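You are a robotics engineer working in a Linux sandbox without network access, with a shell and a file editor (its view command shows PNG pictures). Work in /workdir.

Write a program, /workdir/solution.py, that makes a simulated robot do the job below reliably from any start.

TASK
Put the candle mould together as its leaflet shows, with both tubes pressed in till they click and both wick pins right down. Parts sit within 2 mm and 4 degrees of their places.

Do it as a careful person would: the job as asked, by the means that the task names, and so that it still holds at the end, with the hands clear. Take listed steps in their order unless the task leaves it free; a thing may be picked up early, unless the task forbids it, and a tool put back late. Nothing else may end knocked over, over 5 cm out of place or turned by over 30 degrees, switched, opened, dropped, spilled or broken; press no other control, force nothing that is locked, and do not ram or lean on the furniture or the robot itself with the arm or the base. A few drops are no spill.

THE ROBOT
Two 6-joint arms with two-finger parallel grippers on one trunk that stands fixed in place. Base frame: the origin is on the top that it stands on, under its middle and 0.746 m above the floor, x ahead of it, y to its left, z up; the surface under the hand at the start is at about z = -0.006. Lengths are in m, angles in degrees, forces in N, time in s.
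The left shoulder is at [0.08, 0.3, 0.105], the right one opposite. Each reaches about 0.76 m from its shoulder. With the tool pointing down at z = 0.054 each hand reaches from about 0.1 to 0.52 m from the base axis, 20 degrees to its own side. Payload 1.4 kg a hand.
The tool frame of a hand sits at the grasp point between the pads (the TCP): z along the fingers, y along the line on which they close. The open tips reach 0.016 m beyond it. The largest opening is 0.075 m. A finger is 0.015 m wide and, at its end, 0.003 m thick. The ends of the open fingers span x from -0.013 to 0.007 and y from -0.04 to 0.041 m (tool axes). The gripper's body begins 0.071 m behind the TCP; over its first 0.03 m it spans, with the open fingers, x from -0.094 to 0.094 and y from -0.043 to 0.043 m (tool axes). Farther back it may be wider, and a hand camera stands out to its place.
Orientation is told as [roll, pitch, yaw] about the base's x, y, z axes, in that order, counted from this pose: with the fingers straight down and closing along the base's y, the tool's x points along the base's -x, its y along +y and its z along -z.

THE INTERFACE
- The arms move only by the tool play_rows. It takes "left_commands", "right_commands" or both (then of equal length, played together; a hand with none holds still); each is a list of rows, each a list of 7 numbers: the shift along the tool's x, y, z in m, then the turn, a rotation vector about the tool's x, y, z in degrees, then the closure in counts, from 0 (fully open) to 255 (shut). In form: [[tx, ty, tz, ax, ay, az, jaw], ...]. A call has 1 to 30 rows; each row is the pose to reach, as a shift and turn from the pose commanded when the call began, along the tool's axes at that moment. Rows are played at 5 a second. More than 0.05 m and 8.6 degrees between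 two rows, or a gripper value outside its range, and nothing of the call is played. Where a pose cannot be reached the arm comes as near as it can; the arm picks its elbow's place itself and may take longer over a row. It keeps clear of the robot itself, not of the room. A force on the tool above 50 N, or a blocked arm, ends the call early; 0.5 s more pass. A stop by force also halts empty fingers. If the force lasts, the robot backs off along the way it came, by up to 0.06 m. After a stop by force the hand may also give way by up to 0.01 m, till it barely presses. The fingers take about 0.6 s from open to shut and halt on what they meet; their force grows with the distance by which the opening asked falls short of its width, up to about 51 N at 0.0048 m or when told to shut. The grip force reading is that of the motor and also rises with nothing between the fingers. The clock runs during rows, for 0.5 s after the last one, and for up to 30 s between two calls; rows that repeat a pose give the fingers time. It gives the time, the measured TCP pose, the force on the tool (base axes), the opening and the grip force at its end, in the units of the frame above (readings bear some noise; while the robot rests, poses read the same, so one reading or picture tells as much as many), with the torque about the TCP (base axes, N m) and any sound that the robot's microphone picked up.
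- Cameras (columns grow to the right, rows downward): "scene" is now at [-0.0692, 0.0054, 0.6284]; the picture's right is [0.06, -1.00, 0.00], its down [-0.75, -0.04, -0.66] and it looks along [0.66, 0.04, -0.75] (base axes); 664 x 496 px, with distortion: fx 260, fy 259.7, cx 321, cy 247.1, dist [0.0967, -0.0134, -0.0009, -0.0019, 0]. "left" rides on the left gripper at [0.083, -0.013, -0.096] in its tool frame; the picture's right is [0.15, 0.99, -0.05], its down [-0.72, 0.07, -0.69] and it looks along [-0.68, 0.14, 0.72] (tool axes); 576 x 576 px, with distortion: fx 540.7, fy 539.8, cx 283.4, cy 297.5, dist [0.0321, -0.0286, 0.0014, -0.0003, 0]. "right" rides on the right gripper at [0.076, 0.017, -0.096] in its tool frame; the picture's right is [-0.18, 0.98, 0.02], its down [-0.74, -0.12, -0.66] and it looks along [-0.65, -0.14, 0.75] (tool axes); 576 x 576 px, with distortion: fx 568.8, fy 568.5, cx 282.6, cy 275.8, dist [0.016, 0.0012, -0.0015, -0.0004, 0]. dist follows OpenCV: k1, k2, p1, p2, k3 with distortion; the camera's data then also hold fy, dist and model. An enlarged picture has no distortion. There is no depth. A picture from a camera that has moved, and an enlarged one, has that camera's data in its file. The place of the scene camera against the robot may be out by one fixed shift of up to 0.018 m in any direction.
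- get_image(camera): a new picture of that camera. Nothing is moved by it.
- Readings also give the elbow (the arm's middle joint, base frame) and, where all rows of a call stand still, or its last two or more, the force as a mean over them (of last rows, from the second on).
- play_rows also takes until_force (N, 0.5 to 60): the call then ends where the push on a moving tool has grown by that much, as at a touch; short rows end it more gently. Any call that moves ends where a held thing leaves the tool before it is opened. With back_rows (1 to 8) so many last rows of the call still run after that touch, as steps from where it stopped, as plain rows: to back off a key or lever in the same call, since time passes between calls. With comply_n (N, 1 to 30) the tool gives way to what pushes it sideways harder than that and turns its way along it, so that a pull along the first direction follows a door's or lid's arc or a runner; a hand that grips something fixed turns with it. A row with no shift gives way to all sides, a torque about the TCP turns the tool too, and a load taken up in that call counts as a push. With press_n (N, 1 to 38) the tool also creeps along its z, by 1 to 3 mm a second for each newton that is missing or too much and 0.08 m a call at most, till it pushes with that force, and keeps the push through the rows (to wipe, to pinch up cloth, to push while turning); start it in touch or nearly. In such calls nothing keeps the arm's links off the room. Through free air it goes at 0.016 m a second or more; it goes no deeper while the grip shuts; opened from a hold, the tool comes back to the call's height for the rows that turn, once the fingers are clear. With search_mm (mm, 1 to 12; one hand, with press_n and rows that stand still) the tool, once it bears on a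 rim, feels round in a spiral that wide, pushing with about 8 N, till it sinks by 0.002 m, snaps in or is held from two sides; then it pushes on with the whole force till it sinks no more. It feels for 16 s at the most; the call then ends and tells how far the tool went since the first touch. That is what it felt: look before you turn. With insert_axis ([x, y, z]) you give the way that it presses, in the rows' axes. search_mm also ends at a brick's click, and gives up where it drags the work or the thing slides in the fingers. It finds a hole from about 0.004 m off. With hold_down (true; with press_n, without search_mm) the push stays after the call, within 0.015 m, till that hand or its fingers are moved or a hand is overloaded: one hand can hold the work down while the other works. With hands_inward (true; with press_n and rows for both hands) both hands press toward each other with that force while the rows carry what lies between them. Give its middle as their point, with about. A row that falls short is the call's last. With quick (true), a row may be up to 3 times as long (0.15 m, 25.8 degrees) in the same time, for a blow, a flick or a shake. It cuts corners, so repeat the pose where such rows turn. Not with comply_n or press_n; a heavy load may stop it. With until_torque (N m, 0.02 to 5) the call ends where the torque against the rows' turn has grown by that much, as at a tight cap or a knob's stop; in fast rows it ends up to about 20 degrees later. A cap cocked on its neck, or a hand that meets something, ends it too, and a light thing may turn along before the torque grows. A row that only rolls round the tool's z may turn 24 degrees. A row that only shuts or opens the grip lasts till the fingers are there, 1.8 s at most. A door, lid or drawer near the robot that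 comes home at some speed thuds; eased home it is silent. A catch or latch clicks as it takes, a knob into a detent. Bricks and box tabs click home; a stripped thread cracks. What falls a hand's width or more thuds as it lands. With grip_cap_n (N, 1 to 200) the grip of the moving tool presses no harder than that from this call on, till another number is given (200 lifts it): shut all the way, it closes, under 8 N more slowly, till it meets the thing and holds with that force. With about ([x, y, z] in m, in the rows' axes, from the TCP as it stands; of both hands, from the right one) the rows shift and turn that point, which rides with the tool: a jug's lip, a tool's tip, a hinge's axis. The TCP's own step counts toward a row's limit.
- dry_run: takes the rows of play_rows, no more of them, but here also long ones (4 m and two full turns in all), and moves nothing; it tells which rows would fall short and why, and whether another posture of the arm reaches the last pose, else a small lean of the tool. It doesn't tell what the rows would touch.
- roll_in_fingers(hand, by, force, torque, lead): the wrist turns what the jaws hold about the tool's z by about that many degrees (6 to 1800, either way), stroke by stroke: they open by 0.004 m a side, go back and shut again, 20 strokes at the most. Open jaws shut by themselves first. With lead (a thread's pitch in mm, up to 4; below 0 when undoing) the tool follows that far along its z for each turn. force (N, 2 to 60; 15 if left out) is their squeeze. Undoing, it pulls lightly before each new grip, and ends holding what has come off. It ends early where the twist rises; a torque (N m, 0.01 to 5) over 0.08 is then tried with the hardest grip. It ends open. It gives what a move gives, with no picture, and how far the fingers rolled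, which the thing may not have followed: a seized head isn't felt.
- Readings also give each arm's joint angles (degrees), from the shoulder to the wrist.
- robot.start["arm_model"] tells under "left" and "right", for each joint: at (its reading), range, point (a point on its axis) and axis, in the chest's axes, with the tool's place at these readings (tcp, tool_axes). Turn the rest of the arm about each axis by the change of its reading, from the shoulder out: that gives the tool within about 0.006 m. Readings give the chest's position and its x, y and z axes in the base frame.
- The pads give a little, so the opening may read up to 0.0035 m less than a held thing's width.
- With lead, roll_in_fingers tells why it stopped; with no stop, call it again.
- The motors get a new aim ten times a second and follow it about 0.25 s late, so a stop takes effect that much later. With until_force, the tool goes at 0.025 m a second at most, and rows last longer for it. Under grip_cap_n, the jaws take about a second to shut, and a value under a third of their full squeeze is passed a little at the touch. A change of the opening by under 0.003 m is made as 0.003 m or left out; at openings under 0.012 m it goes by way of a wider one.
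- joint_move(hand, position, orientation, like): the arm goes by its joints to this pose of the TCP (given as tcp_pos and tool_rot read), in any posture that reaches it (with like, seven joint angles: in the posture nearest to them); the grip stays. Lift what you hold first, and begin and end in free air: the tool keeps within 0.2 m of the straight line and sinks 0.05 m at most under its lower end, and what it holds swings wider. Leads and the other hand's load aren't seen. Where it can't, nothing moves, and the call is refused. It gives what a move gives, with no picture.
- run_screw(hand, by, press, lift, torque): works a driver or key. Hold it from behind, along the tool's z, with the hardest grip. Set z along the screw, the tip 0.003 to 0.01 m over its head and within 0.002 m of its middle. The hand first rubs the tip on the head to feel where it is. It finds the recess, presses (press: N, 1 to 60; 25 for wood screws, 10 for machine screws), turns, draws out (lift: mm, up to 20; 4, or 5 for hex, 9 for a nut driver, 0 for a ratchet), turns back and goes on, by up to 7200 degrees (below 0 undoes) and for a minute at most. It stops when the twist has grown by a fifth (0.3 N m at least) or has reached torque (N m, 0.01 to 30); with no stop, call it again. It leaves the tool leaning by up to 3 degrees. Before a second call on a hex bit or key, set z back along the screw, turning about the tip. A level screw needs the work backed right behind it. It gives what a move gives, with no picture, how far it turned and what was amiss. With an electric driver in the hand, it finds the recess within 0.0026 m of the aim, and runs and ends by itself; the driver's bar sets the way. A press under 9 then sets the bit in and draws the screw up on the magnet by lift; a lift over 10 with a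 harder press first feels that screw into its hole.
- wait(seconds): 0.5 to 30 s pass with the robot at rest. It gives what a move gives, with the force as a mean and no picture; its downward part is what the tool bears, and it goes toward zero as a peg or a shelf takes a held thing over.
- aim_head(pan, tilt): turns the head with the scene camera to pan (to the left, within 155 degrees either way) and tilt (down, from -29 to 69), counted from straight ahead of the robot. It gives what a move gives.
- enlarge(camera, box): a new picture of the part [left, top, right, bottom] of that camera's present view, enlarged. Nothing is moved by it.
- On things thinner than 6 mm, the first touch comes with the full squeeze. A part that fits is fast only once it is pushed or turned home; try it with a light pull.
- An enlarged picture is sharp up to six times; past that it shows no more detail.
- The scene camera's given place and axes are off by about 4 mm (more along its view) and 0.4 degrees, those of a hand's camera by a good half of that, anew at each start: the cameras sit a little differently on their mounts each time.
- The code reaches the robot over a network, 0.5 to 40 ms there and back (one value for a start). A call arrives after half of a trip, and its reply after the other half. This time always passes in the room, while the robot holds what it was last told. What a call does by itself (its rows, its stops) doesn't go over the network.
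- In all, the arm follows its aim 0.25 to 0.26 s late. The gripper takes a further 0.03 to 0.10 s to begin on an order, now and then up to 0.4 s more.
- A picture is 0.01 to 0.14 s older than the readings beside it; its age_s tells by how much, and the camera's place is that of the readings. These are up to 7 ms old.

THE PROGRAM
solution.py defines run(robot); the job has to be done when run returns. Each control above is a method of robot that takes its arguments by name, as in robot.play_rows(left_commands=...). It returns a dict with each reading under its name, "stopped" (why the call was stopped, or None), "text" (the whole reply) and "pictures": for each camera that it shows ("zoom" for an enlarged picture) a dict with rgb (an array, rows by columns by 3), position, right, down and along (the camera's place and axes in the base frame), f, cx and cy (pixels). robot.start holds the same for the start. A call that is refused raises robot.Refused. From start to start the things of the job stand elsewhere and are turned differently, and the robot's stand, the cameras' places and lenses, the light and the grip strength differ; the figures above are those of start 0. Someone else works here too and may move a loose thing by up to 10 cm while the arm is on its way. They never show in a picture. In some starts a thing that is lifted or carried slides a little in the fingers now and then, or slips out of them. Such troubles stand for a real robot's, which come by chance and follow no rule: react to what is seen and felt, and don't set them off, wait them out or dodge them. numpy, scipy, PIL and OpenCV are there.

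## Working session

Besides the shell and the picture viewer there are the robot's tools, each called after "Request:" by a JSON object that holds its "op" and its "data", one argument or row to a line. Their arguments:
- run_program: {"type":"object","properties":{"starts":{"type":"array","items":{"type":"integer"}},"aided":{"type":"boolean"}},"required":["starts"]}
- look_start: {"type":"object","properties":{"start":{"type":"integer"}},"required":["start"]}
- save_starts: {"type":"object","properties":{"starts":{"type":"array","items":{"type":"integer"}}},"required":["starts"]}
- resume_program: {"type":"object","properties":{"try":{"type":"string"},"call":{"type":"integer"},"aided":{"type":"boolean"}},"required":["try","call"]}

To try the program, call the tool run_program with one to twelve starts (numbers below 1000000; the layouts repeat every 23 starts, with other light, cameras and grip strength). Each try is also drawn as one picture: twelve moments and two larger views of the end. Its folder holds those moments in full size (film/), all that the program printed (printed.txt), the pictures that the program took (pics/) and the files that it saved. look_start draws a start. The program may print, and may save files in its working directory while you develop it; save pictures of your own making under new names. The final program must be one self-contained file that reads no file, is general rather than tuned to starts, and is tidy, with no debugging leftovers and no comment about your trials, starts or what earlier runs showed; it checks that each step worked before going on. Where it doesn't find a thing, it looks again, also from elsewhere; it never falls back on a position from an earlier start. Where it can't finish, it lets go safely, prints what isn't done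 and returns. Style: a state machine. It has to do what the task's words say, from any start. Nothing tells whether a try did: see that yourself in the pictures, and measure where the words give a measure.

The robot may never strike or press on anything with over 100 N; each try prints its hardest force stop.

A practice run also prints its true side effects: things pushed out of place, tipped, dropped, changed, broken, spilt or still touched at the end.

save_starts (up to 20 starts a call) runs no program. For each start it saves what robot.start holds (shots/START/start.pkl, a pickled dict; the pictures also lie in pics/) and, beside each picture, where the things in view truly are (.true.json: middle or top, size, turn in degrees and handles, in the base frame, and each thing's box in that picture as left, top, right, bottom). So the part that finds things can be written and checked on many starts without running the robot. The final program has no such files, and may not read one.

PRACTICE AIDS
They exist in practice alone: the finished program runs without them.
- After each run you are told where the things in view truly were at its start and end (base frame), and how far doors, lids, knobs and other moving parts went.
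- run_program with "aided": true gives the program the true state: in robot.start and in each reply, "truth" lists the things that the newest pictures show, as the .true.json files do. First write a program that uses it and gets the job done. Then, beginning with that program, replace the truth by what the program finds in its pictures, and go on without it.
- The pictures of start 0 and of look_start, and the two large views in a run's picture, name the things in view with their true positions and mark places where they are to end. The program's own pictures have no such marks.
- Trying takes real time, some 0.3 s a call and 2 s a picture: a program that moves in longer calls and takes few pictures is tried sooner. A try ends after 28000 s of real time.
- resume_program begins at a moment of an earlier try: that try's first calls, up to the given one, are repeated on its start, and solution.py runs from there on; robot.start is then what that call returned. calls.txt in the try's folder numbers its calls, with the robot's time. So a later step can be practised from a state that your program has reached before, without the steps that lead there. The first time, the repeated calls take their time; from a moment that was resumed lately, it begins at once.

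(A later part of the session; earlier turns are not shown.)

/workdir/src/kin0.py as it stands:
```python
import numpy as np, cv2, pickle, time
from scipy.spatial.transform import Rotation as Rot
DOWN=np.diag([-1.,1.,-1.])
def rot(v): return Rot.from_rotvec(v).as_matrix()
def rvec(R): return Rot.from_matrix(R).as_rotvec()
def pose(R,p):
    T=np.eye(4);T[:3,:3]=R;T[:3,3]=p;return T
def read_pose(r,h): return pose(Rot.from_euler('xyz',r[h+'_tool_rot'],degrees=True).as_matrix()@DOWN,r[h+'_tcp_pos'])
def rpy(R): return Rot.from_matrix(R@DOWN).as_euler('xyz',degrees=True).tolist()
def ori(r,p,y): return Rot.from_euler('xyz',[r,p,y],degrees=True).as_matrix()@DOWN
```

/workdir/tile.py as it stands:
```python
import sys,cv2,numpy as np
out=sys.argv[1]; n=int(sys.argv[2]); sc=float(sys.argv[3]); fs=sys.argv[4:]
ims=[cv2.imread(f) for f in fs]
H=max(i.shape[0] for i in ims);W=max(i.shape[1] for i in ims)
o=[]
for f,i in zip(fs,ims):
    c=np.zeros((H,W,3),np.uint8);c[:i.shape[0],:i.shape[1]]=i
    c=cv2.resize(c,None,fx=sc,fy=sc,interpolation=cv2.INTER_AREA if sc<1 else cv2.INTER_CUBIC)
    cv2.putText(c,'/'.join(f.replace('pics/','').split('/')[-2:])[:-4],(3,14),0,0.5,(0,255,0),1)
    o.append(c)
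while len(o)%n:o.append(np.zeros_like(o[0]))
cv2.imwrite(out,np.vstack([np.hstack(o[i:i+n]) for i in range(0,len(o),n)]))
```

Request:
{"op": "run_program", "data": {
  "starts": [0]
}}

```text
start 0: the program ran to its end; ended at 56 s after 77 calls; force stops 0; side effects: none; picture: runs/004_start0/film.png
truly, at the start (base frame, m): candle mould foot middle [0.3, 0.073, 0.007], turned -85.0 degrees; copper pouring pan middle [0.413, 0.263, 0.005], turned -92.0 degrees; wooden wick bridge middle [0.364, -0.043, 0.003], turned 6.0 degrees; wick pin middle [0.387, 0.099, 0.056], turned -62.0 degrees; wick pin middle [0.409, 0.062, 0.056], turned -62.0 degrees; tin mould tube middle [0.295, 0.278, 0.032], turned -72.0 degrees; tin mould tube middle [0.196, 0.169, 0.032], turned -89.0 degrees; small wheel middle [0.397, -0.266, 0.034], turned -83.0 degrees; blue steel anchor middle [0.488, -0.253, 0.031], turned -83.0 degrees; peg board middle [0.378, -0.217, 0.01], turned -83.0 degrees; minute wheel middle [0.385, -0.166, 0.034], turned -83.0 degrees; great wheel middle [0.287, -0.228, 0.034], turned -83.0 degrees; clock back plate middle [0.384, -0.431, 0.058], turned -83.0 degrees; escape wheel middle [0.477, -0.157, 0.034], turned -83.0 degrees; candle mould leaflet middle [0.575, 0.206, 0.117], turned -79.0 degrees; wick pin block middle [0.399, 0.081, 0.013], turned 28.0 degrees
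truly, at the end (base frame, m): candle mould foot middle [0.3, 0.073, 0.007], turned -85.0 degrees; copper pouring pan middle [0.413, 0.263, 0.005], turned -92.0 degrees; wooden wick bridge middle [0.364, -0.043, 0.003], turned 6.0 degrees; wick pin middle [0.409, 0.062, 0.056], turned -62.0 degrees; tin mould tube middle [0.295, 0.278, 0.032], turned -72.0 degrees; tin mould tube middle [0.196, 0.169, 0.032], turned -89.0 degrees; small wheel middle [0.397, -0.266, 0.034], turned -83.0 degrees; blue steel anchor middle [0.488, -0.253, 0.031], turned -83.0 degrees; peg board middle [0.378, -0.217, 0.01], turned -83.0 degrees; minute wheel middle [0.385, -0.166, 0.034], turned -83.0 degrees; great wheel middle [0.287, -0.228, 0.034], turned -83.0 degrees; clock back plate middle [0.384, -0.431, 0.058], turned -83.0 degrees; escape wheel middle [0.477, -0.157, 0.034], turned -83.0 degrees; wick pin block middle [0.399, 0.081, 0.013], turned 28.0 degrees; clockwork leaflet middle [0.664, -0.39, 0.117], turned -83.0 degrees; candle mould leaflet middle [0.575, 0.206, 0.117], turned -79.0 degrees
37.2, -5.5, 0.0, 96.5, 64.2, 90.8, 2.2] [-0.8, -0.2, 0.1] None
ax2 1 42.4 [0.3007, 0.1182, 0.1871] [-0.1, -24.9, -34.8] [37.2, -5.5, 0.0, 96.5, 64.2, 90.9, 2.2] [-0.2, -0.4, -0.1] None
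ax2 1 43.1 [0.3013, 0.1177, 0.186] [-0.1, -25.0, -34.8] [37.2, -5.5, 0.0, 96.8, 63.8, 90.9, 2.2] [0.0, -0.5, 1.4] None
ax2 -1 43.8 [0.3015, 0.1181, 0.1861] [-0.1, -24.9, -34.8] [37.2, -5.5, 0.0, 96.8, 63.8, 90.9, 2.1] [-0.2, -0.4, 1.0] None
ax2 -1 44.5 [0.3013, 0.1179, 0.1863] [-0.1, -25.0, -34.8] [37.2, -5.6, 0.0, 96.8, 63.8, 90.9, 2.2] [-0.9, 0.3, -0.3] None
ax2 -1 45.2 [0.3014, 0.1181, 0.1862] [-0.1, -25.0, -34.8] [37.2, -5.5, 0.0, 96.8, 63.8, 90.9, 2.1] [-0.5, -1.0, -0.8] None
ax2 -1 45.9 [0.301, 0.1182, 0.1861] [-0.1, -24.8, -34.9] [37.2, -5.5, 0.0, 96.8, 63.9, 90.9, 2.1] [-0.8, 0.0, -0.7] None
ax2 -1 46.6 [0.3004, 0.1185, 0.1859] [-0.1, -24.7, -34.9] [37.2, -5.6, 0.0, 96.8, 64.0, 90.9, 2.1] [1.0, -0.4, 0.4] None
ax2 -1 47.3 [0.3, 0.1193, 0.186] [-0.1, -24.6, -34.8] [37.1, -5.6, 0.0, 96.7, 64.3, 90.8, 2.1] [1.0, -0.9, 0.2] None
ax2 -1 48.1 [0.2998, 0.1193, 0.1865] [-0.1, -24.5, -34.8] [37.1, -5.6, 0.0, 96.6, 64.5, 90.9, 2.1] [0.2, -0.2, -1.2] None
ax2 -1 48.8 [0.2994, 0.1199, 0.1872] [-0.1, -24.5, -34.8] [37.1, -5.6, 0.0, 96.4, 64.7, 90.8, 2.1] [-0.7, 0.4, -0.7] None
ax2 -1 49.5 [0.2994, 0.1199, 0.1887] [-0.1, -24.5, -34.8] [37.1, -5.6, 0.0, 96.1, 65.0, 90.8, 2.1] [-0.1, 0.8, -1.2] None
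ax2 -1 50.2 [0.2985, 0.1199, 0.1887] [-0.1, -24.4, -34.9] [37.2, -5.6, 0.0, 96.1, 65.1, 90.9, 2.1] [-0.2, -0.1, -0.7] None
ax2 -1 50.9 [0.2984, 0.1206, 0.1897] [-0.1, -24.4, -34.8] [37.1, -5.6, 0.0, 95.9, 65.4, 90.8, 2.1] [0.2, -0.1, -0.5] None
ax2 -1 51.6 [0.2982, 0.1209, 0.1909] [-0.1, -24.4, -34.8] [37.1, -5.6, 0.0, 95.6, 65.7, 90.8, 2.1] [0.4, -0.4, -1.0] None
ax2 1 52.3 [0.298, 0.1206, 0.1909] [-0.1, -24.4, -34.9] [37.2, -5.6, 0.0, 95.6, 65.7, 90.9, 2.1] [-0.2, 0.1, -0.7] None
ax2 1 53.0 [0.2981, 0.1207, 0.1908] [-0.1, -24.4, -34.9] [37.2, -5.6, 0.0, 95.6, 65.7, 90.8, 2.1] [-0.4, -0.6, 0.2] None
ax2 1 53.8 [0.2982, 0.1207, 0.1908] [-0.1, -24.4, -34.8] [37.1, -5.6, 0.0, 95.6, 65.6, 90.8, 2.1] [0.9, -0.5, 1.3] None
ax2 1 54.5 [0.2988, 0.1204, 0.1908] [-0.1, -24.5, -34.8] [37.1, -5.6, 0.0, 95.6, 65.5, 90.8, 2.1] [-0.3, 0.7, -0.1] None
ax2 1 55.2 [0.2991, 0.12, 0.1905] [-0.1, -24.6, -34.8] [37.1, -5.6, 0.0, 95.7, 65.3, 90.9, 2.1] [0.9, -0.6, 1.4] None
ax2 1 55.9 [0.2995, 0.1194, 0.19] [-0.1, -24.7, -34.8] [37.2, -5.6, 0.0, 95.9, 65.0, 90.9, 2.1] [0.5, -0.5, 1.5] None
25.029686212539673
```

```bash
cd /workdir; grep -v '^right_\|^chest' runs/004_start0/printed.txt | head -95 | cut -c1-600; ls runs/004_start0/pics | head -20; head -5 runs/004_start0/calls.txt
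```

```text
## dry left hand would fall short: row 2 (row 2: joint 4 at its end (1 is at the shoulder); short by 0.175 m and 0.0 degrees; no clear posture reaches the last pose from here) ['stopped', 'text', 'left hand would fall short', 'pictures'] <class 'dict'> []
0.10259556770324707
## still t: 0.8
left_tcp_pos: [0.3954, 0.2958, 0.1223]
left_tool_rot: [-0.4, 1.4, 0.1]
left_ft_force: [-0.5, 0.0, -0.5]
left_mean force: [0.03, -0.04, 0.09]
left_torque: [0.0, -0.01, 0.02]
left_width: 0.0749
left_gripper_force: 0.1
left_joint angles: [0.5, 25.4, 0.0, 74.2, 81.7, 89.6, 0.6]
left_elbow: [0.193, 0.2989, 0.3431]
left joints allow a turn about the tool's z of: [120.0, -120.0]
head pan, tilt: [3.4, 48.7] ['stopped', 'text', 't', 'left_tcp_pos', 'left_tool_rot', 'left_ft_force', 'left_mean force', 'left_torque', 'left_width', 'left_gripper_force', 'left_joint angles', 'left_elbow', 'right_tcp_pos', 'right_tool_rot', 'right_ft_force', 'right_mean force', 'right_torque', 'right_width', 'right_gripper_force', 'right_joint angles', 'right_elbow', "left joints allow a turn about the tool's z of", 'chest position', 'chest axes', 'head pan, tilt', 'pictures'] <class 'dict'> []
0.3005549907684326
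## head t: 1.8
left_tcp_pos: [0.3954, 0.2958, 0.1223]
left_tool_rot: [-0.4, 1.4, 0.1]
left_ft_force: [0.1, -0.2, -0.2]
left_torque: [0.01, 0.0, 0.0]
left_width: 0.0749
left_gripper_force: 0.0
left_joint angles: [0.5, 25.4, 0.0, 74.2, 81.7, 89.6, 0.6]
left_elbow: [0.193, 0.2989, 0.3431]
head pan, tilt: [10.0, 54.9] ['stopped', 'text', 't', 'left_tcp_pos', 'left_tool_rot', 'left_ft_force', 'left_torque', 'left_width', 'left_gripper_force', 'left_joint angles', 'left_elbow', 'right_tcp_pos', 'right_tool_rot', 'right_ft_force', 'right_torque', 'right_width', 'right_gripper_force', 'right_joint angles', 'right_elbow', 'chest position', 'chest axes', 'head pan, tilt', 'pictures'] <class 'dict'> []
0.42774224281311035
## jm t: 3.0
left_tcp_pos: [0.3012, 0.118, 0.1912]
left_tool_rot: [-0.6, -25.0, -35.4]
left_ft_force: [1.3, -1.4, 1.6]
left_torque: [-0.04, 0.02, -0.04]
left_width: 0.0749
left_gripper_force: 0.1
left_joint angles: [36.9, -5.4, 0.0, 95.4, 64.9, 90.0, 1.3]
left_elbow: [0.0559, 0.3031, 0.3681]
head pan, tilt: [10.0, 54.9] ['stopped', 'text', 't', 'left_tcp_pos', 'left_tool_rot', 'left_ft_force', 'left_torque', 'left_width', 'left_gripper_force', 'left_joint angles', 'left_elbow', 'right_tcp_pos', 'right_tool_rot', 'right_ft_force', 'right_torque', 'right_width', 'right_gripper_force', 'right_joint angles', 'right_elbow', 'chest position', 'chest axes', 'head pan, tilt', 'pictures'] <class 'dict'> []
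0.5385003089904785
wait 4.5 [0.301, 0.1185, 0.1903] [-0.4, -24.8, -35.3] [36.9, -5.4, 0.0, 95.6, 64.9, 90.2, 1.5] [0.4, 0.2, 1.0] None
ax0 1 5.3 [0.2996, 0.1199, 0.1889] [-0.5, -24.7, -35.2] [36.9, -5.7, 0.0, 96.2, 64.8, 90.2, 1.5] [2.4, -0.9, 1.5] None
ax0 1 6.0 [0.2996, 0.12, 0.1888] [-0.5, -24.7, -35.2] [36.9, -5.7, 0.0, 96.2, 64.8, 90.2, 1.5] [0.9, -0.2, 0.1] None
ax0 1 6.7 [0.2982, 0.1207, 0.1883] [-0.5, -24.6, -35.2] [36.9, -6.0, 0.0, 96.6, 64.8, 90.2, 1.5] [0.1, -0.4, -0.2] None
ax0 1 7.4 [0.2978, 0.1211, 0.1874] [-0.5, -24.6, -35.2] [36.9, -6.1, 0.0, 96.8, 64.7, 90.2, 1.5] [0.9, -0.1, 0.1] None
ax0 1 8.1 [0.2963, 0.1221, 0.187] [-0.5, -24.6, -35.2] [36.9, -6.5, 0.0, 97.4, 64.6, 90.2, 1.5] [1.0, 0.5, 1.9] None
ax0 1 8.8 [0.2963, 0.1221, 0.187] [-0.5, -24.6, -35.2] [36.9, -6.5, 0.0, 97.4, 64.6, 90.2, 1.5] [1.3, -0.1, 0.5] None
ax0 -1 9.6 [0.2963, 0.1221, 0.187] [-0.5, -24.6, -35.2] [36.9, -6.5, 0.0, 97.4, 64.6, 90.2, 1.5] [0.9, -0.4, 0.4] None
ax0 -1 10.3 [0.2963, 0.1221, 0.187] [-0.3, -24.6, -35.1] [37.0, -6.5, 0.0, 97.4, 64.6, 90.4, 1.7] [0.7, -0.1, -0.1] None
ax0 -1 11.0 [0.2963, 0.122, 0.187] [-0.3, -24.6, -35.1] [37.0, -6.5, 0.0, 97.4, 64.6, 90.5, 1.7] [0.4, 0.6, 0.3] None
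ax0 -1 11.7 [0.2963, 0.122, 0.187] [-0.3, -24.6, -35.1] [37.0, -6.5, 0.0, 97.3, 64.6, 90.5, 1.7] [-0.9, 0.6, -1.5] None
ax0 -1 12.4 [0.2973, 0.121, 0.1887] [-0.3, -24.9, -35.1] [37.0, -6.4, 0.0, 96.9, 64.6, 90.5, 1.7] [0.6, 0.6, 0.1] None
ax0 -1 13.1 [0.2977, 0.1207, 0.1886] [-0.3, -24.8, -35.1] [37.0, -6.3, 0.0, 96.8, 64.6, 90.5, 1.7] [-0.2, 0.6, -0.5] None
ax0 -1 13.8 [0.2997, 0.1198, 0.1897] [-0.3, -25.0, -35.1] [37.0, -5.9, 0.0, 96.3, 64.6, 90.5, 1.7] [-0.3, 0.0, -1.6] None
ax0 -1 14.5 [0.2997, 0.1198, 0.1897] [-0.3, -25.0, -35.1] [37.0, -5.9, 0.0, 96.3, 64.6, 90.5, 1.7] [-0.4, 0.9, -1.4] None
ax0 -1 15.3 [0.3009, 0.1188, 0.1895] [-0.3, -25.0, -35.1] [37.0, -5.6, 0.0, 96.0, 64.6, 90.5, 1.7] [-0.2, 0.6, -0.6] None
ax0 -1 16.0 [0.3017, 0.1178, 0.1911] [-0.3, -25.1, -35.1] [37.0, -5.4, 0.0, 95.6, 64.7, 90.5, 1.8] [0.1, 0.6, -0.4] None
ax0 -1 16.7 [0.3027, 0.1172, 0.1913] [-0.3, -25.1, -35.1] [37.0, -5.2, 0.0, 95.3, 64.7, 90.5, 1.8] [-0.6, 0.8, -0.6] None
ax0 -1 17.4 [0.3031, 0.1168, 0.1915] [-0.3, -25.2, -35.1] [37.0, -5.0, 0.0, 95.2, 64.7, 90.5, 1.8] [-0.5, 1.2, -1.7] None
ax0 1 18.1 [0.3032, 0.117, 0.1915] [-0.3, -25.2, -35.1] [37.0, -5.1, 0.0, 95.2, 64.7, 90.5, 1.8] [0.3, -0.1, -1.5] None
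ax0 1 18.8 [0.3032, 0.1171, 0.1915] [-0.3, -25.2, -35.0] [37.0, -5.1, 0.0, 95.2, 64.7, 90.5, 1.7] [-0.1, 0.2, -0.5] None
ax0 1 19.5 [0.3032, 0.1171, 0.1915] [-0.3, -25.2, -35.0] [37.0, -5.1, 0.0, 95.2, 64.7, 90.5, 1.7] [0.1, 0.2, 0.5] None
ax0 1 20.2 [0.3032, 0.1172, 0.1915] [-0.3, -25.2, -35.0] [37.0, -5.1, 0.0, 95.2, 64.7, 90.5, 1.7] [-0.1, -0.5, 0.3] None
ax0 1 21.0 [0.3021, 0.1181, 0.1901] [-0.3, -25.0, -35.0] [37.0, -5.3, 0.0, 95.6, 64.7, 90.5, 1.7] [1.2, 0.2, -0.2] None
ax0 1 21.7 [0.3021, 0.1181, 0.1901] [-0.3, -25.0, -35.0] [37.0, -5.3, 0.0, 95.6, 64.7, 90.5, 1.7] [0.5, -0.4, 0.8] None
ax1 1 22.4 [0.3017, 0.1188, 0.1897] [-0.3, -25.0, -35.0] [36.9, -5.4, 0.0, 95.8, 64.7, 90.5, 1.7] [-0.4, -1.6, 0.6] None
ax1 1 23.1 [0.3018, 0.1196, 0.1897] [-0.3, -24.9, -34.9] [36.7, -5.5, 0.0, 95.9, 64.7, 90.5, 1.7] [0.8, 0.2, -0.6] None
ax1 1 23.8 [0.3026, 0.1205, 0.1898] [-0.3, -24.9, -34.8] [36.5, -5.5, 0.0, 95.9, 64.7, 90.5, 1.6] [1.2, -0.8, 0.0] None
ax1 1 24.5 [0.3026, 0.1205, 0.1898] [-0.2, -24.9, -34.8] [36.5, -5.5, 0.0, 95.8, 64.7, 90.5, 1.6] [0.1, -0.2, 0.2] None
ax1 1 25.2 [0.3036, 0.1219, 0.1895] [-0.2, -24.9, -34.8] [36.3, -5.5, 0.0, 95.8, 64.7, 90.5, 1.4] [1.1, -0.4, 0.4] None
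ax1 1 25.9 [0.3045, 0.1232, 0.1895] [-0.1, -24.9, -34.8] [36.0, -5.4, 0.0, 95.8, 64.7, 90.5, 1.1] [0.9, -1.0, 1.0] None
ax1 -1 26.7 [0.3042, 0.123, 0.1896] [0.0, -24.9, -34.8] [36.0, -5.5, 0.0, 95.8, 64.7, 90.5, 1.1] [0.5, 0.0, 0.8] None
ax1 -1 27.4 [0.3034, 0.1223, 0.1892] [0.0, -24.9, -35.0] [36.2, -5.5, 0.0, 95.9, 64.7, 90.5, 1.1] [-0.1, 0.9, -0.8] None
ax1 -1 28.1 [0.3034, 0.1222, 0.1892] [0.0, -24.9, -35.0] [36.2, -5.5, 0.0, 96.0, 64.7, 90.5, 1.1] [0.4, -1.0, 0.1] None
ax1 -1 28.8 [0.3028, 0.1217, 0.1895] [-0.1, -24.9, -35.1] [36.4, -5.5, 0.0, 96.0, 64.7, 90.5, 1.2] [1.0, -1.6, 0.2] None
ax1 -1 29.5 [0.3019, 0.121, 0.1894] [-0.1, -24.9, -35.1] [36.6, -5.5, 0.0, 96.0, 64.7, 90.5, 1.4] [0.9, -0.5, 0.4] None
ax1 -1 30.2 [0.3016, 0.1203, 0.1894] [-0.1, -24.9, -35.2] [36.7, -5.5, 0.0, 96.0, 64.7, 90.5, 1.4] [0.7, -0.1, 1.3] None
ax1 -1 30.9 [0.3007, 0.119, 0.1893] [-0.2, -24.9, -35.1] [37.0, -5.5, 0.0, 96.0, 64.7, 90.6, 1.7] [0.7, 0.0, 0.9] None
ax1 -1 31.7 [0.3, 0.1183, 0.1894] [-0.3, -24.9, -35.1] [37.2, -5.6, 0.0, 96.0, 64.7, 90.6, 1.8] [0.2, 1.9, 0.4] None
ax1 -1 32.4 [0.2996, 0.1177, 0.1895] [-0.3, -24.9, -35.1] [37.3, -5.6, 0.0, 96.0, 64.7, 90.7, 2.0] [0.2, -0.4, 0.7] None
ax1 -1 33.1 [0.2986, 0.1163, 0.1896] [-0.3, -24.9, -35.2] [37.7, -5.6, 0.0, 96.0, 64.7, 90.8, 2.3] [1.1, -0.3, 0.6] None
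ax1 -1 33.8 [0.2982, 0.1158, 0.1896] [-0.3, -24.9, -35.2] [37.8, -5.6, 0.0, 96.0, 64.7, 90.8, 2.4] [0.2, -0.2, 0.6] None
ax1 -1 34.5 [0.2976, 0.1152, 0.1896] [-0.3, -24.9, -35.2] [38.0, -5.6, 0.0, 96.0, 64.7, 90.9, 2.6] [1.0, 0.0, 0.1] None
ax1 1 35.2 [0.2976, 0.1153, 0.1896] [-0.3, -24.9, -35.2] [38.0, -5.6, 0.0, 96.0, 64.7, 90.9, 2.5] [1.2, 0.0, 0.3] None
ax1 1 35.9 [0.2978, 0.1155, 0.1896] [-0.3, -24.9, -35.2] [38.0, -5.6, 0.0, 96.0, 64.7, 90.9, 2.5] [-0.1, -0.1, 1.0] None
ax1 1 36.6 [0.2982, 0.116, 0.1894] [-0.3, -24.9, -35.0] [37.8, -5.6, 0.0, 96.0, 64.7, 90.9, 2.5] [1.0, 0.1, 0.3] None
ax1 1 37.4 [0.2984, 0.1163, 0.1894] [-0.3, -24.9, -35.0] [37.7, -5.6, 0.0, 96.0, 64.7, 90.9, 2.5] [-1.0, -1.5, 0.7] None
ax1 1 38.1 [0.2985, 0.1164, 0.1894] [-0.3, -24.9, -34.9] [37.7, -5.6, 0.0, 96.0, 64.7, 90.9, 2.5] [-0.2, -0.7, 0.6] None
ax1 1 38.8 [0.2999, 0.1179, 0.1894] [-0.2, -24.9, -34.8] [37.3, -5.6, 0.0, 96.0, 64.7, 90.9, 2.3] [-0.5, -0.1, 0.5] None
ax2 1 39.5 [0.2999, 0.1178, 0.1894] [-0.2, -24.9, -34.8] [37.3, -5.5, 0.0, 96.0, 64.7, 90.9, 2.3] [-0.8, -0.2, 0.8] None
ax2 1 40.2 [0.3, 0.1177, 0.1891] [-0.2, -24.9, -34.8] [37.3, -5.5, 0.0, 96.1, 64.6, 90.9, 2.3] [0.5, -0.1, 1.0] None
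ax2 1 40.9 [0.2999, 0.1178, 0.1876] [-0.2, -24.8, -34.8] [37.3, -5.5, 0.0, 96.4, 64.4, 90.9, 2.3] [0.8, -0.1, 0.5] None
ax2 1 41.6 [0.3007, 0.1182, 0.1872] [-0.2, -24.9, -34.8] [37.2, -5.5, 0.0, 96.5, 64.2, 90.8, 2.2] [-0.8, -0.2, 0.1] None
ax2 1 42.4 [0.3007, 0.1182, 0.1871] [-0.1, -24.9, -34.8] [37.2, -5.5, 0.0, 96.5, 64.2, 90.9, 2.2] [-0.2, -0.4, -0.1] None
ax2 1 43.1 [0.3013, 0.1177, 0.186] [-0.1, -25.0, -34.8] [37.2, -5.5, 0.0, 96.8, 63.8, 90.9, 2.2] [0.0, -0.5, 1.4] None
ax2 -1 43.8 [0.3015, 0.1181, 0.1861] [-0.1, -24.9, -34.8] [37.2, -5.5, 0.0, 96.8, 63.8, 90.9, 2.1] [-0.2, -0.4, 1.0] None
ax2 -1 44.5 [0.3013, 0.1179, 0.1863] [-0.1, -25.0, -34.8] [37.2, -5.6, 0.0, 96.8, 63.8, 90.9, 2.2] [-0.9, 0.3, -0.3] None
ax2 -1 45.2 [0.3014, 0.1181, 0.1862] [-0.1, -25.0, -34.8] [37.2, -5.5, 0.0, 96.8, 63.8, 90.9, 2.1] [-0.5, -1.0, -0.8] None
000_left.json
000_left.png
000_right.json
000_right.png
000_scene.json
000_scene.png
1 0.0 s dry_run
2 0.8 s play_rows
3 1.8 s aim_head
4 3.0 s joint_move
5 4.5 s wait
```

View /workdir/runs/004_start0/film.png

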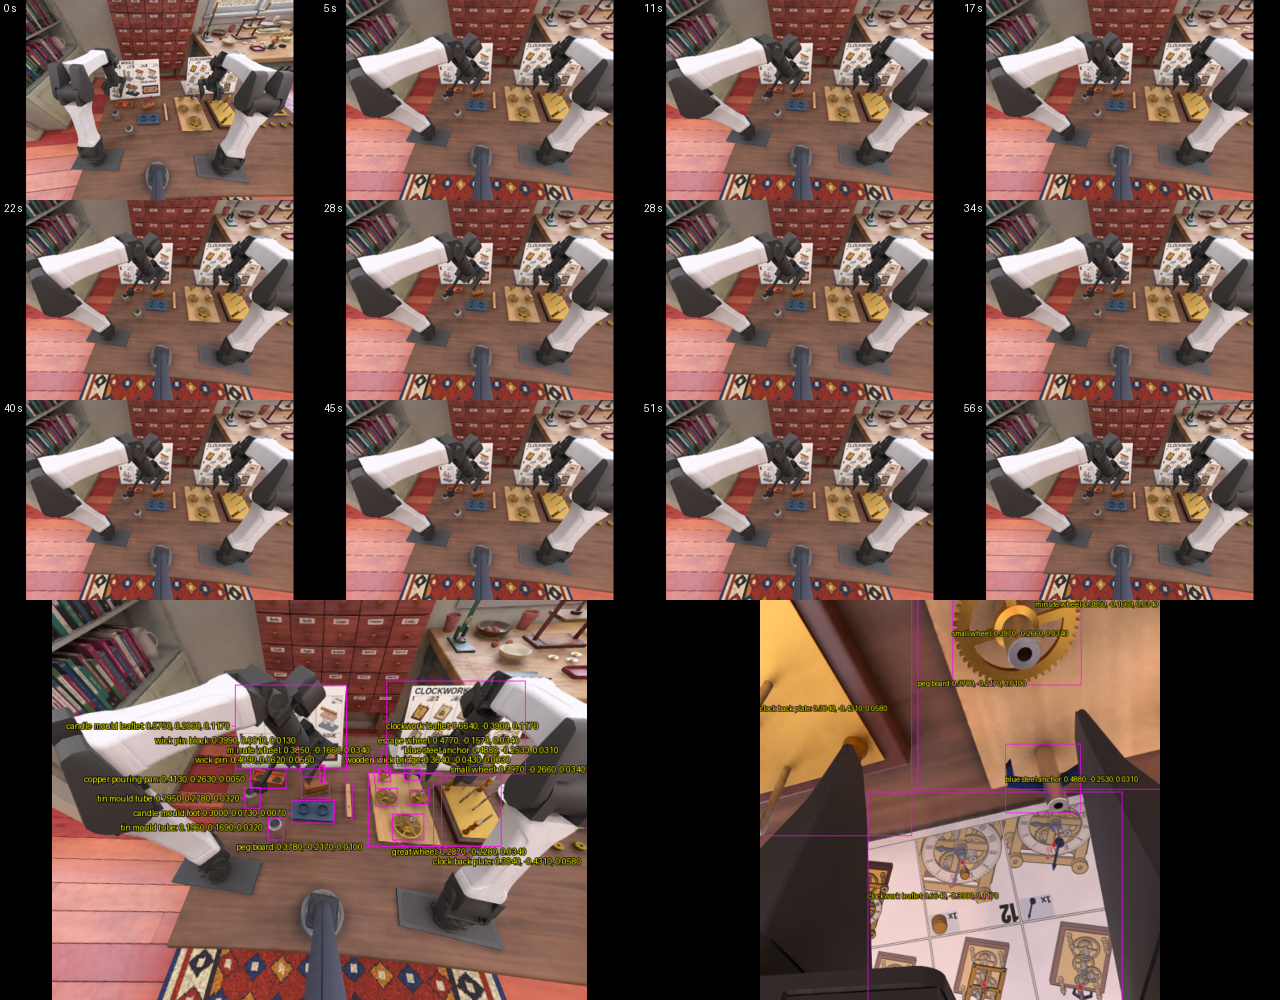

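```bash
cd /workdir; cat >> src/kin0.py <<'E'
JOINTS=[0,1,3,4,5,6]
class Kin:
    def __init__(s,start,hand):
        m=start['arm_model'][hand]
        C=np.array(start['chest axes'],float).T; c=np.array(start['chest position'])
        s.q0=np.radians(np.array(m['at'])[JOINTS]); s.lim=np.radians(np.array(m['range'])[JOINTS])
        s.pt=np.array(m['point'])[JOINTS]@C.T+c; ax=np.array(m['axis'])[JOINTS]@C.T; s.ax=ax/np.linalg.norm(ax,axis=1)[:,None]
        s.T0=pose(Rot.from_matrix(C@np.array(m['tool_axes']).T).as_matrix(),C@m['tcp']+c)
    def fk(s,q,full=False):
        T=np.eye(4);A=[];P=[]
        for a,p,d in zip(s.ax,s.pt,q-s.q0):
            A.append(T[:3,:3]@a);P.append(T[:3,:3]@p+T[:3,3])
            R=rot(a*d);T=T@pose(R,p-R@p)
        T=T@s.T0
        return (T,np.array(A),np.array(P)) if full else T
    def ik(s,G,q=None):
        q=s.q0.copy() if q is None else q.copy()
        for i in range(60):
            T,A,P=s.fk(q,True)
            e=np.r_[G[:3,3]-T[:3,3],0.2*rvec(G[:3,:3]@T[:3,:3].T)]
            if np.linalg.norm(e)<1e-6:break
            J=np.vstack([np.cross(A,T[:3,3]-P).T,0.2*A.T])
            d=np.linalg.solve(J.T@J+1e-6*np.eye(6),J.T@e);q=q+d*min(1,0.4/np.abs(d).max())
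        m=np.degrees(np.minimum(q-s.lim[:,0],s.lim[:,1]-q).min())
        return q,(m if np.linalg.norm(e)<1e-4 else -99)
def cam_pose(p): return pose(Rot.from_matrix(np.array([p['right'],p['down'],p['along']]).T).as_matrix(),p['position'])
E
cat > t_reach.py <<'E'
exec(open('src/kin0.py').read())
st=pickle.load(open('shots/0/start.pkl','rb'))
k=Kin(st,'left')
print(k.fk(np.radians([36.9, -5.4, 95.4, 64.9, 90.0, 1.3]))[:3,3],rpy(k.fk(np.radians([36.9, -5.4, 95.4, 64.9, 90.0, 1.3]))[:3,:3]))
for tilt in (-10,0,10,20,30,45,60):
    print('tilt',tilt,end=': ')
    for r in (0.1,0.15,0.2,0.25,0.3,0.35,0.4,0.45,0.5,0.55,0.6):
        ok=[z for z in np.arange(0,0.4,0.01) if k.ik(pose(ori(0,-tilt,0),[0.06+r,0.3,z]))[1]>2]
        print(r,'[%.2f %.2f]'%(ok[0],ok[-1]) if ok else '-',end=' ')
    print()
E
python3 t_reach.py
cat src/kin0.py - > solution.py <<'E'
def run(robot):
    st=robot.start
    tr={}
    for t in st['truth']: tr.setdefault(t['name'],[]).append(t)
    K={h:Kin(st,h) for h in('left','right')}
    X={h:np.linalg.inv(read_pose(st,h))@cam_pose(st['pictures'][h]) for h in K}
    data=[]
    def proj(p,P):
        d=np.array(P)-p['position'];z=d@p['along'];x=d@p['right']/z;y=d@p['down']/z
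        r2=x*x+y*y;k=1+p['dist'][0]*r2+p['dist'][1]*r2*r2
        return np.array([p['cx']+p['f']*x*k,p['cy']+p['f']*y*k]),z
    def zoom(cam,full,P,half,tag):
        u,z=proj(full,P);w=half*full['f']/z;H,W=full['rgb'].shape[:2];h=w*H/W
        u=np.clip(u,[w,h],[W-w,H-h])
        r=robot.enlarge(camera=cam,box=[int(u[0]-w),int(u[1]-h),int(u[0]+w),int(u[1]+h)])
        data.append((tag,cam,r['pictures']['zoom']))
    def look(h,P,tilt,dist,tag,half,daz=0):
        P=np.array(P);sh=K[h].pt[0];az=np.degrees(np.arctan2(*(P-sh)[1::-1]))+daz
        R=ori(0,-tilt,az);Rc=R@X[h][:3,:3]
        d=Rc@np.array([0,-0.27,1]);d/=np.linalg.norm(d)
        p=P-d*dist-R@X[h][:3,3]
        q,m=K[h].ik(pose(R,p));print(tag,h,p.round(3),m)
        if m<0 or p[2]<0.135: return
        robot.joint_move(hand=h,position=p.tolist(),orientation=rpy(R));robot.wait(seconds=0.5)
        r=robot.get_image(camera=h);data.append((tag+'_full',h,r['pictures'][h]))
        zoom(h,r['pictures'][h],P,half,tag)
    sc=st['pictures']['scene']
    for n in ('candle mould foot','copper pouring pan','wooden wick bridge','tin mould tube','wick pin'):
        for t in tr[n]: zoom('scene',sc,t['centre'],0.11,n)
    F=tr['candle mould foot'][0]['centre']
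    look('left',tr['copper pouring pan'][0]['centre'],10,0.27,'pan',0.075)
    look('left',tr['tin mould tube'][0]['centre'],0,0.235,'tube',0.05)
    look('left',tr['tin mould tube'][0]['centre'],25,0.25,'tube',0.05)
    look('left',F,5,0.26,'foot',0.085)
    look('right',tr['wooden wick bridge'][0]['centre'],25,0.3,'bridge',0.085)
    look('right',F,35,0.33,'foot',0.085,15)
    r=data[-2][2]
    for n in ('copper pouring pan','tin mould tube','wick pin'):
        for t in tr[n]: zoom('right',r,t['centre'],0.075,n)
    robot.joint_move(hand='right',position=[0.3,-0.12,0.2],orientation=[0,-45,85])
    robot.joint_move(hand='left',position=[0.3,0.2,0.15],orientation=[0,0,0])
    data.append(('grip','right',robot.get_image(camera='right')['pictures']['right']))
    zoom('scene',sc,[0.3,0.2,0.25],0.2,'grip')
    robot.joint_move(hand='left',position=[0.3,0.2,0.15],orientation=[0,0,-90])
    data.append(('grip','right',robot.get_image(camera='right')['pictures']['right']))
    zoom('scene',sc,[0.3,0.2,0.25],0.2,'grip')
    pickle.dump((tr,data),open('geo.pkl','wb'))
E
```

```text
[0.30104137 0.11757794 0.19161495] [-0.6055725477332204, -25.09717111284435, -35.468844420111544]
tilt -10: 0.1 [0.00 0.12] 0.15 [0.00 0.13] 0.2 [0.00 0.13] 0.25 [0.00 0.13] 0.3 [0.00 0.11] 0.35 [0.00 0.08] 0.4 [0.00 0.03] 0.45 - 0.5 - 0.55 - 0.6 - 
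tilt 0: 0.1 [0.00 0.14] 0.15 [0.00 0.16] 0.2 [0.00 0.17] 0.25 [0.00 0.17] 0.3 [0.00 0.16] 0.35 [0.00 0.13] 0.4 [0.00 0.10] 0.45 [0.00 0.04] 0.5 - 0.55 - 0.6 - 
tilt 10: 0.1 [0.00 0.15] 0.15 [0.00 0.18] 0.2 [0.00 0.20] 0.25 [0.00 0.20] 0.3 [0.00 0.20] 0.35 [0.00 0.19] 0.4 [0.00 0.16] 0.45 [0.00 0.12] 0.5 [0.00 0.04] 0.55 - 0.6 - 
tilt 20: 0.1 [0.00 0.18] 0.15 [0.00 0.21] 0.2 [0.00 0.24] 0.25 [0.00 0.25] 0.3 [0.00 0.25] 0.35 [0.00 0.24] 0.4 [0.00 0.22] 0.45 [0.00 0.19] 0.5 [0.00 0.13] 0.55 [0.00 0.02] 0.6 - 
tilt 30: 0.1 [0.00 0.21] 0.15 [0.00 0.25] 0.2 [0.00 0.28] 0.25 [0.00 0.29] 0.3 [0.00 0.30] 0.35 [0.00 0.29] 0.4 [0.00 0.27] 0.45 [0.00 0.25] 0.5 [0.00 0.20] 0.55 [0.00 0.13] 0.6 [0.00 0.01] 
tilt 45: 0.1 [0.07 0.27] 0.15 [0.00 0.32] 0.2 [0.00 0.35] 0.25 [0.00 0.36] 0.3 [0.00 0.37] 0.35 [0.00 0.37] 0.4 [0.00 0.35] 0.45 [0.00 0.33] 0.5 [0.00 0.29] 0.55 [0.00 0.24] 0.6 [0.00 0.17] 
tilt 60: 0.1 [0.17 0.36] 0.15 [0.11 0.39] 0.2 [0.05 0.39] 0.25 [0.03 0.39] 0.3 [0.00 0.39] 0.35 [0.00 0.39] 0.4 [0.00 0.39] 0.45 [0.00 0.39] 0.5 [0.00 0.37] 0.55 [0.00 0.33] 0.6 [0.00 0.28] 
```

Request:
{"op": "run_program", "data": {
  "starts": [9],
  "aided": true
}}

```text
start 9: the program ran to its end; ended at 13 s after 35 calls; force stops 0; side effects: none; picture: runs/005_start9/film.png
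truly, at the start (base frame, m): candle mould foot middle [0.275, 0.089, 0.008], turned -67.0 degrees; copper pouring pan middle [0.398, 0.187, 0.006], turned -95.0 degrees; wooden wick bridge middle [0.259, -0.041, 0.004], turned 2.0 degrees; wick pin middle [0.441, -0.001, 0.062], turned -82.0 degrees; wick pin middle [0.438, -0.074, 0.062], turned -75.0 degrees; tin mould tube middle [0.263, 0.274, 0.036], turned -109.0 degrees; tin mould tube middle [0.328, 0.362, 0.036], turned -65.0 degrees; small wheel middle [0.381, -0.255, 0.033], turned -88.0 degrees; blue steel anchor middle [0.471, -0.249, 0.03], turned -88.0 degrees; peg board middle [0.367, -0.206, 0.01], turned -88.0 degrees; minute wheel middle [0.377, -0.156, 0.033], turned -88.0 degrees; clock back plate middle [0.375, -0.423, 0.052], turned -79.0 degrees; escape wheel middle [0.468, -0.155, 0.033], turned -88.0 degrees; great wheel middle [0.277, -0.209, 0.033], turned -88.0 degrees; candle mould leaflet middle [0.592, 0.156, 0.12], turned -88.0 degrees; clockwork leaflet middle [0.637, -0.402, 0.12], turned -88.0 degrees
truly, at the end (base frame, m): candle mould foot middle [0.275, 0.089, 0.008], turned -67.0 degrees; copper pouring pan middle [0.398, 0.187, 0.006], turned -95.0 degrees; wooden wick bridge middle [0.259, -0.041, 0.004], turned 2.0 degrees; wick pin middle [0.441, -0.001, 0.062], turned -82.0 degrees; wick pin middle [0.438, -0.074, 0.062], turned -75.0 degrees; tin mould tube middle [0.263, 0.274, 0.036], turned -109.0 degrees; tin mould tube middle [0.328, 0.362, 0.036], turned -65.0 degrees; minute wheel middle [0.377, -0.156, 0.033], turned -88.0 degrees; great wheel middle [0.277, -0.209, 0.033], turned -88.0 degrees; peg board middle [0.367, -0.206, 0.01], turned -88.0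 degrees; small wheel middle [0.381, -0.255, 0.033], turned -88.0 degrees; escape wheel middle [0.468, -0.155, 0.033], turned -88.0 degrees; wick pin block middle [0.447, -0.027, 0.015], turned 8.0 degrees; blue steel anchor middle [0.471, -0.249, 0.03], turned -88.0 degrees; candle mould leaflet middle [0.592, 0.156, 0.12], turned -88.0 degrees; clock back plate middle [0.375, -0.423, 0.052], turned -79.0 degrees
pan left [0.331 0.184 0.144] 17.251453807457484
tube left [0.238 0.258 0.151] 5.893866734760454
tube left [0.18  0.263 0.14 ] 15.570634871771107
foot left [0.227 0.105 0.142] 13.114258394090449
bridge right [ 0.187 -0.142  0.131] 29.498280702803978
foot right [ 0.237 -0.077  0.125] 44.41382376240434
```

```bash
cd /workdir; ls runs/005_start9 runs/005_start9/pics | grep -v json | tr '\n' ' '; python3 tile.py v/a.jpg 4 0.7 $(ls runs/005_start9/pics/*.png | tail -n +9 | grep -v '02[4-7]_zoom')
```

```text
runs/005_start9: calls.txt film film.png geo.pkl pics printed.txt solution.py  runs/005_start9/pics: 000_left.png 000_right.png 000_scene.png 001_zoom.png 002_zoom.png 003_zoom.png 004_zoom.png 005_zoom.png 006_zoom.png 007_zoom.png 010_left.png 011_zoom.png 014_left.png 015_zoom.png 019_left.png 020_zoom.png 023_left.png 024_zoom.png 025_zoom.png 026_zoom.png 027_zoom.png 028_zoom.png 029_zoom.png 033_right.png 034_zoom.png 036_right.png 037_zoom.png 
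```

View /workdir/v/a.jpg

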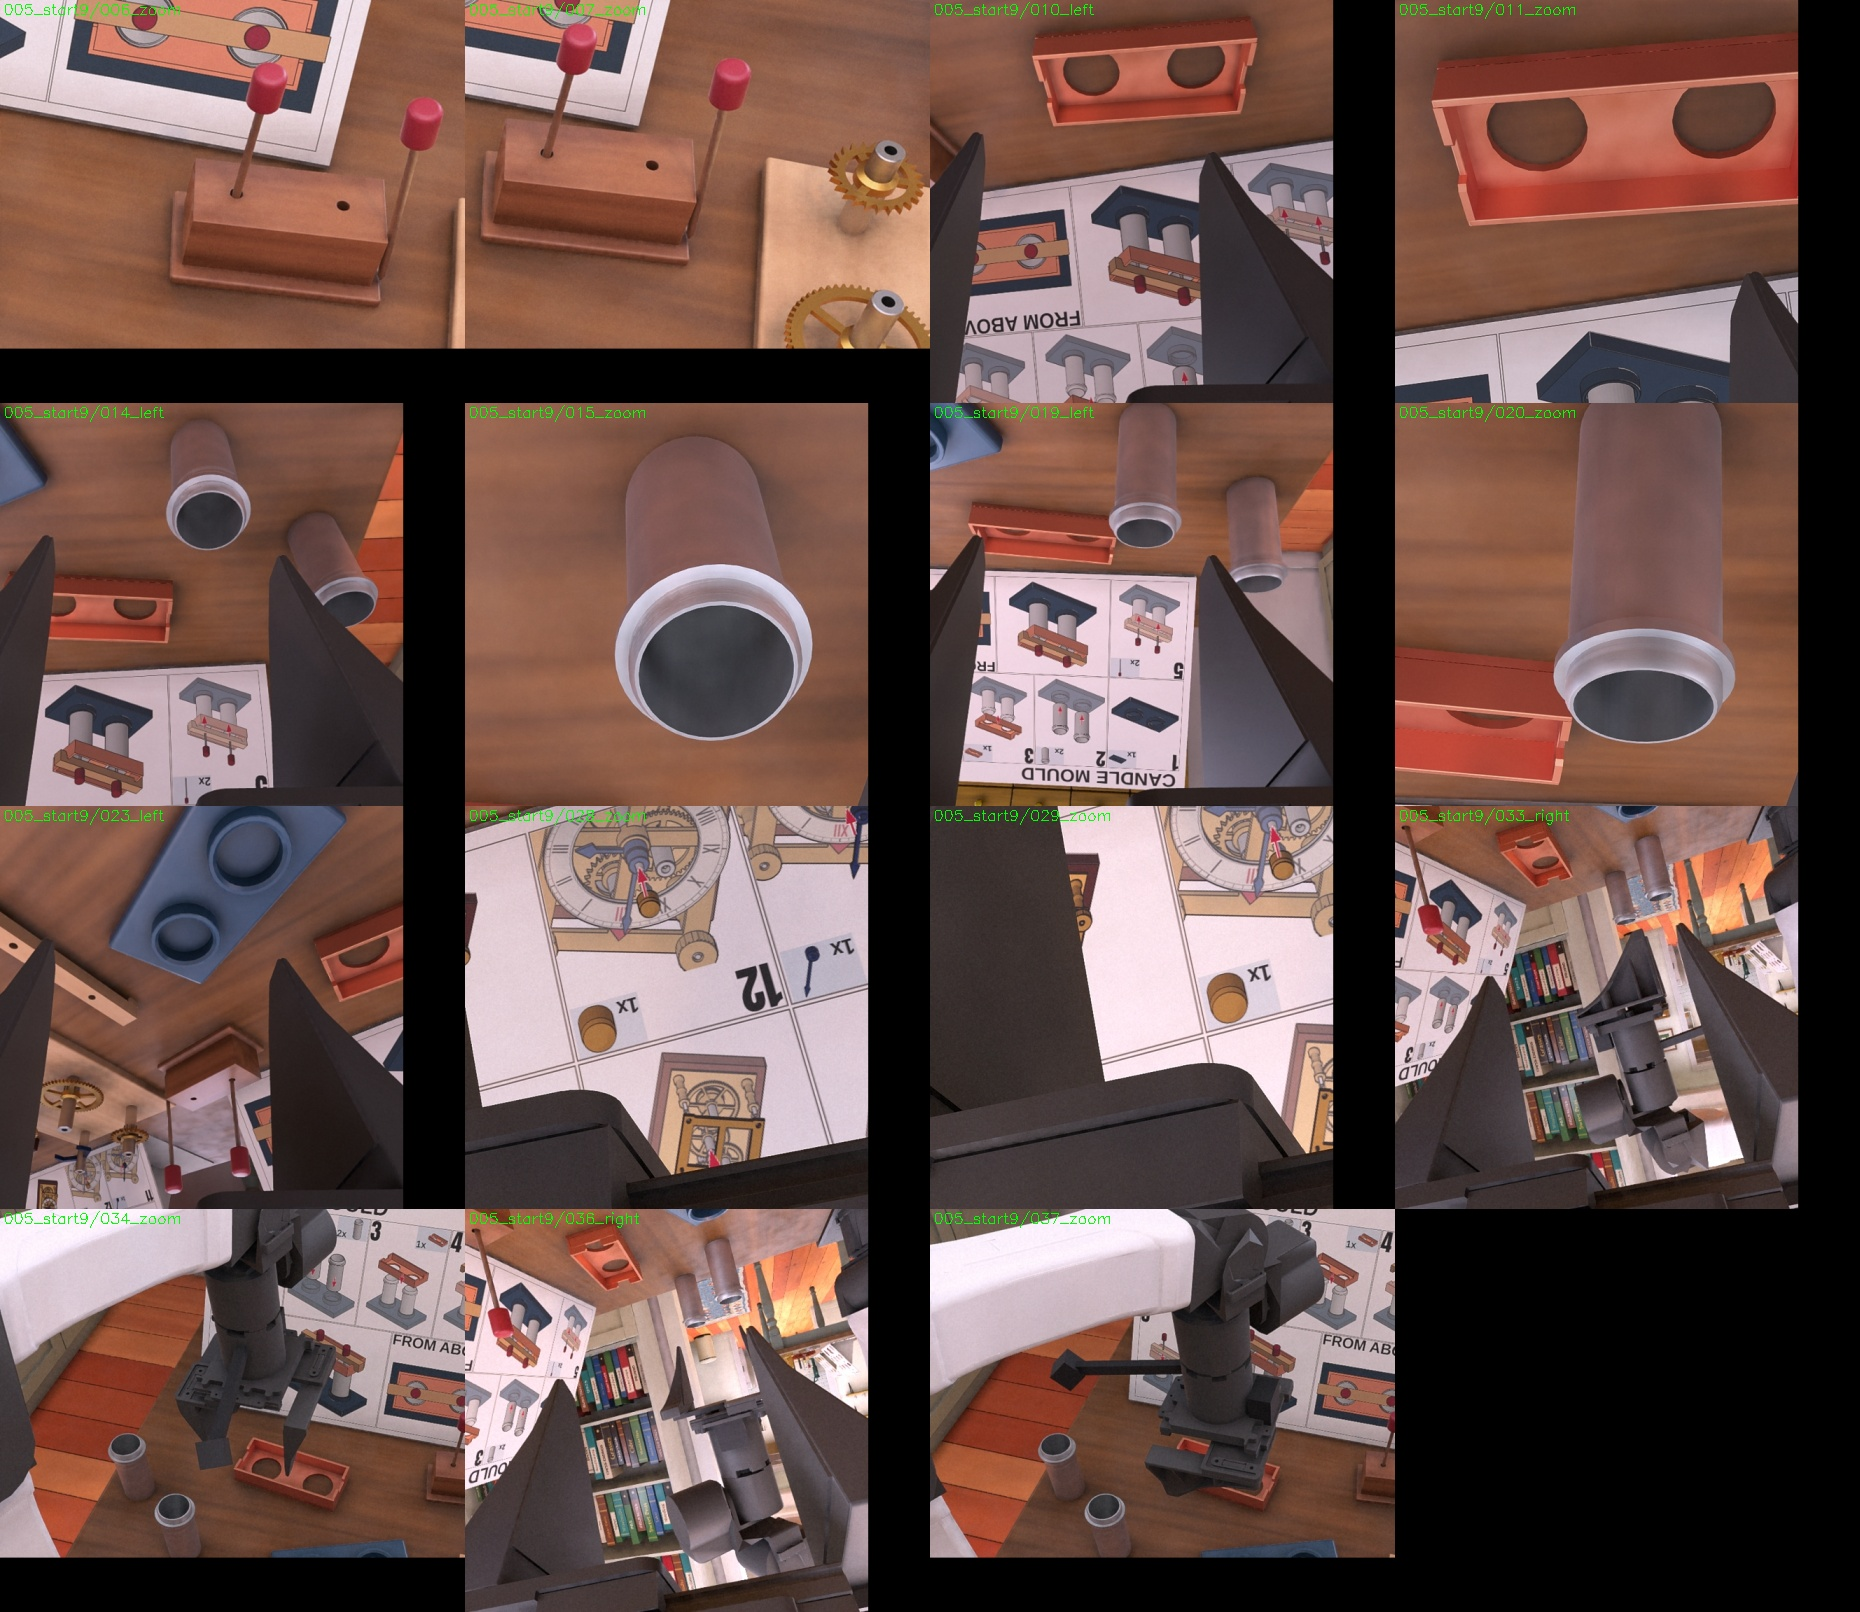

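```bash
cd /workdir; cat src/kin0.py - > solution.py <<'E'
def run(robot):
    st=robot.start
    tr={}
    for t in st['truth']: tr.setdefault(t['name'],[]).append(t)
    K={h:Kin(st,h) for h in('left','right')}
    X={h:np.linalg.inv(read_pose(st,h))@cam_pose(st['pictures'][h]) for h in K}
    data=[]; last=[st]
    def keep(tag,cam,p): data.append((tag,cam,p,{k:v for k,v in last[0].items() if k not in('pictures','truth')}))
    def proj(p,P):
        d=np.array(P)-p['position'];z=d@p['along'];x=d@p['right']/z;y=d@p['down']/z
        r2=x*x+y*y;k=1+p['dist'][0]*r2+p['dist'][1]*r2*r2
        return np.array([p['cx']+p['f']*x*k,p['cy']+p['f']*y*k]),z
    def zoom(cam,full,P,half,tag):
        u,z=proj(full,P);w=half*full['f']/z;H,W=full['rgb'].shape[:2];h=w*H/W
        u=np.clip(u,[w,h],[W-w,H-h])
        r=robot.enlarge(camera=cam,box=[int(u[0]-w),int(u[1]-h),int(u[0]+w),int(u[1]+h)])
        keep(tag,cam,r['pictures']['zoom'])
    def look(h,P,tilt,dist,tag,half,daz=0,spin=0,z=0.15):
        P=np.array(P);sh=K[h].pt[0];az=np.degrees(np.arctan2(*(P-sh)[1::-1]))+daz
        R=ori(0,-tilt,az)@rot([0,0,np.radians(spin)]);Rc=R@X[h][:3,:3]
        d=Rc@np.array([0,-0.2,1]);d/=np.linalg.norm(d)
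        while True:
            p=P-d*dist-R@X[h][:3,3]
            if p[2]>z:break
            dist+=0.005
        q,m=K[h].ik(pose(R,p));print(tag,h,p.round(3),m)
        if m<1: return
        robot.joint_move(hand=h,position=p.tolist(),orientation=rpy(R));last[0]=robot.wait(seconds=0.5)
        r=robot.get_image(camera=h);keep(tag+'_full',h,r['pictures'][h])
        if half: zoom(h,r['pictures'][h],P,half,tag)
        return r['pictures'][h]
    park=lambda h,g:robot.joint_move(hand=h,position=[0.17,g*0.42,0.23],orientation=[0,-30,g*48])
    park('left',1);park('right',-1)
    last[0]=robot.aim_head(pan=15,tilt=56)
    sc=robot.get_image(camera='scene')['pictures']['scene'];keep('raw','scene',sc)
    zoom('scene',sc,[0.3,0.12,0.03],0.38,'all')
    for n in ('candle mould foot','copper pouring pan','wooden wick bridge','tin mould tube','wick pin'):
        for t in tr[n][:1]: zoom('scene',sc,t['centre'],0.12,n)
    F=tr['candle mould foot'][0]['centre']
    look('left',tr['copper pouring pan'][0]['centre'],5,0.24,'pan',0.085,0,40)
    look('left',tr['tin mould tube'][0]['centre'],20,0.235,'tube',0.06)
    look('left',F,3,0.24,'foot',0.09)
    for a in [(10,0,50),(10,0,-50),(20,0,0),(15,0,90),(15,-25,0),(15,25,0)]:
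        look('left',F,a[0],0.24,'foot',0,a[1],a[2])
    p=look('left',tr['wick pin'][0]['centre'],28,0.24,'pin',0.075)
    zoom('left',p,tr['wooden wick bridge'][0]['centre'],0.09,'bridge')
    park('left',1)
    look('right',tr['wooden wick bridge'][0]['centre'],25,0.25,'bridge',0.09,z=0.12)
    p=look('right',F,30,0.3,'foot',0.09,15,z=0.13)
    for n in ('copper pouring pan','tin mould tube'):
        zoom('right',p,tr[n][0]['centre'],0.075,n)
    for a in [(12,0,30),(15,0,-40),(12,20,0),(20,-20,0)]:
        look('right',F,a[0],0.24,'foot',0,a[1],a[2])
    pickle.dump((tr,st,data),open('geo.pkl','wb'))
E
```

```text
(no output)
```

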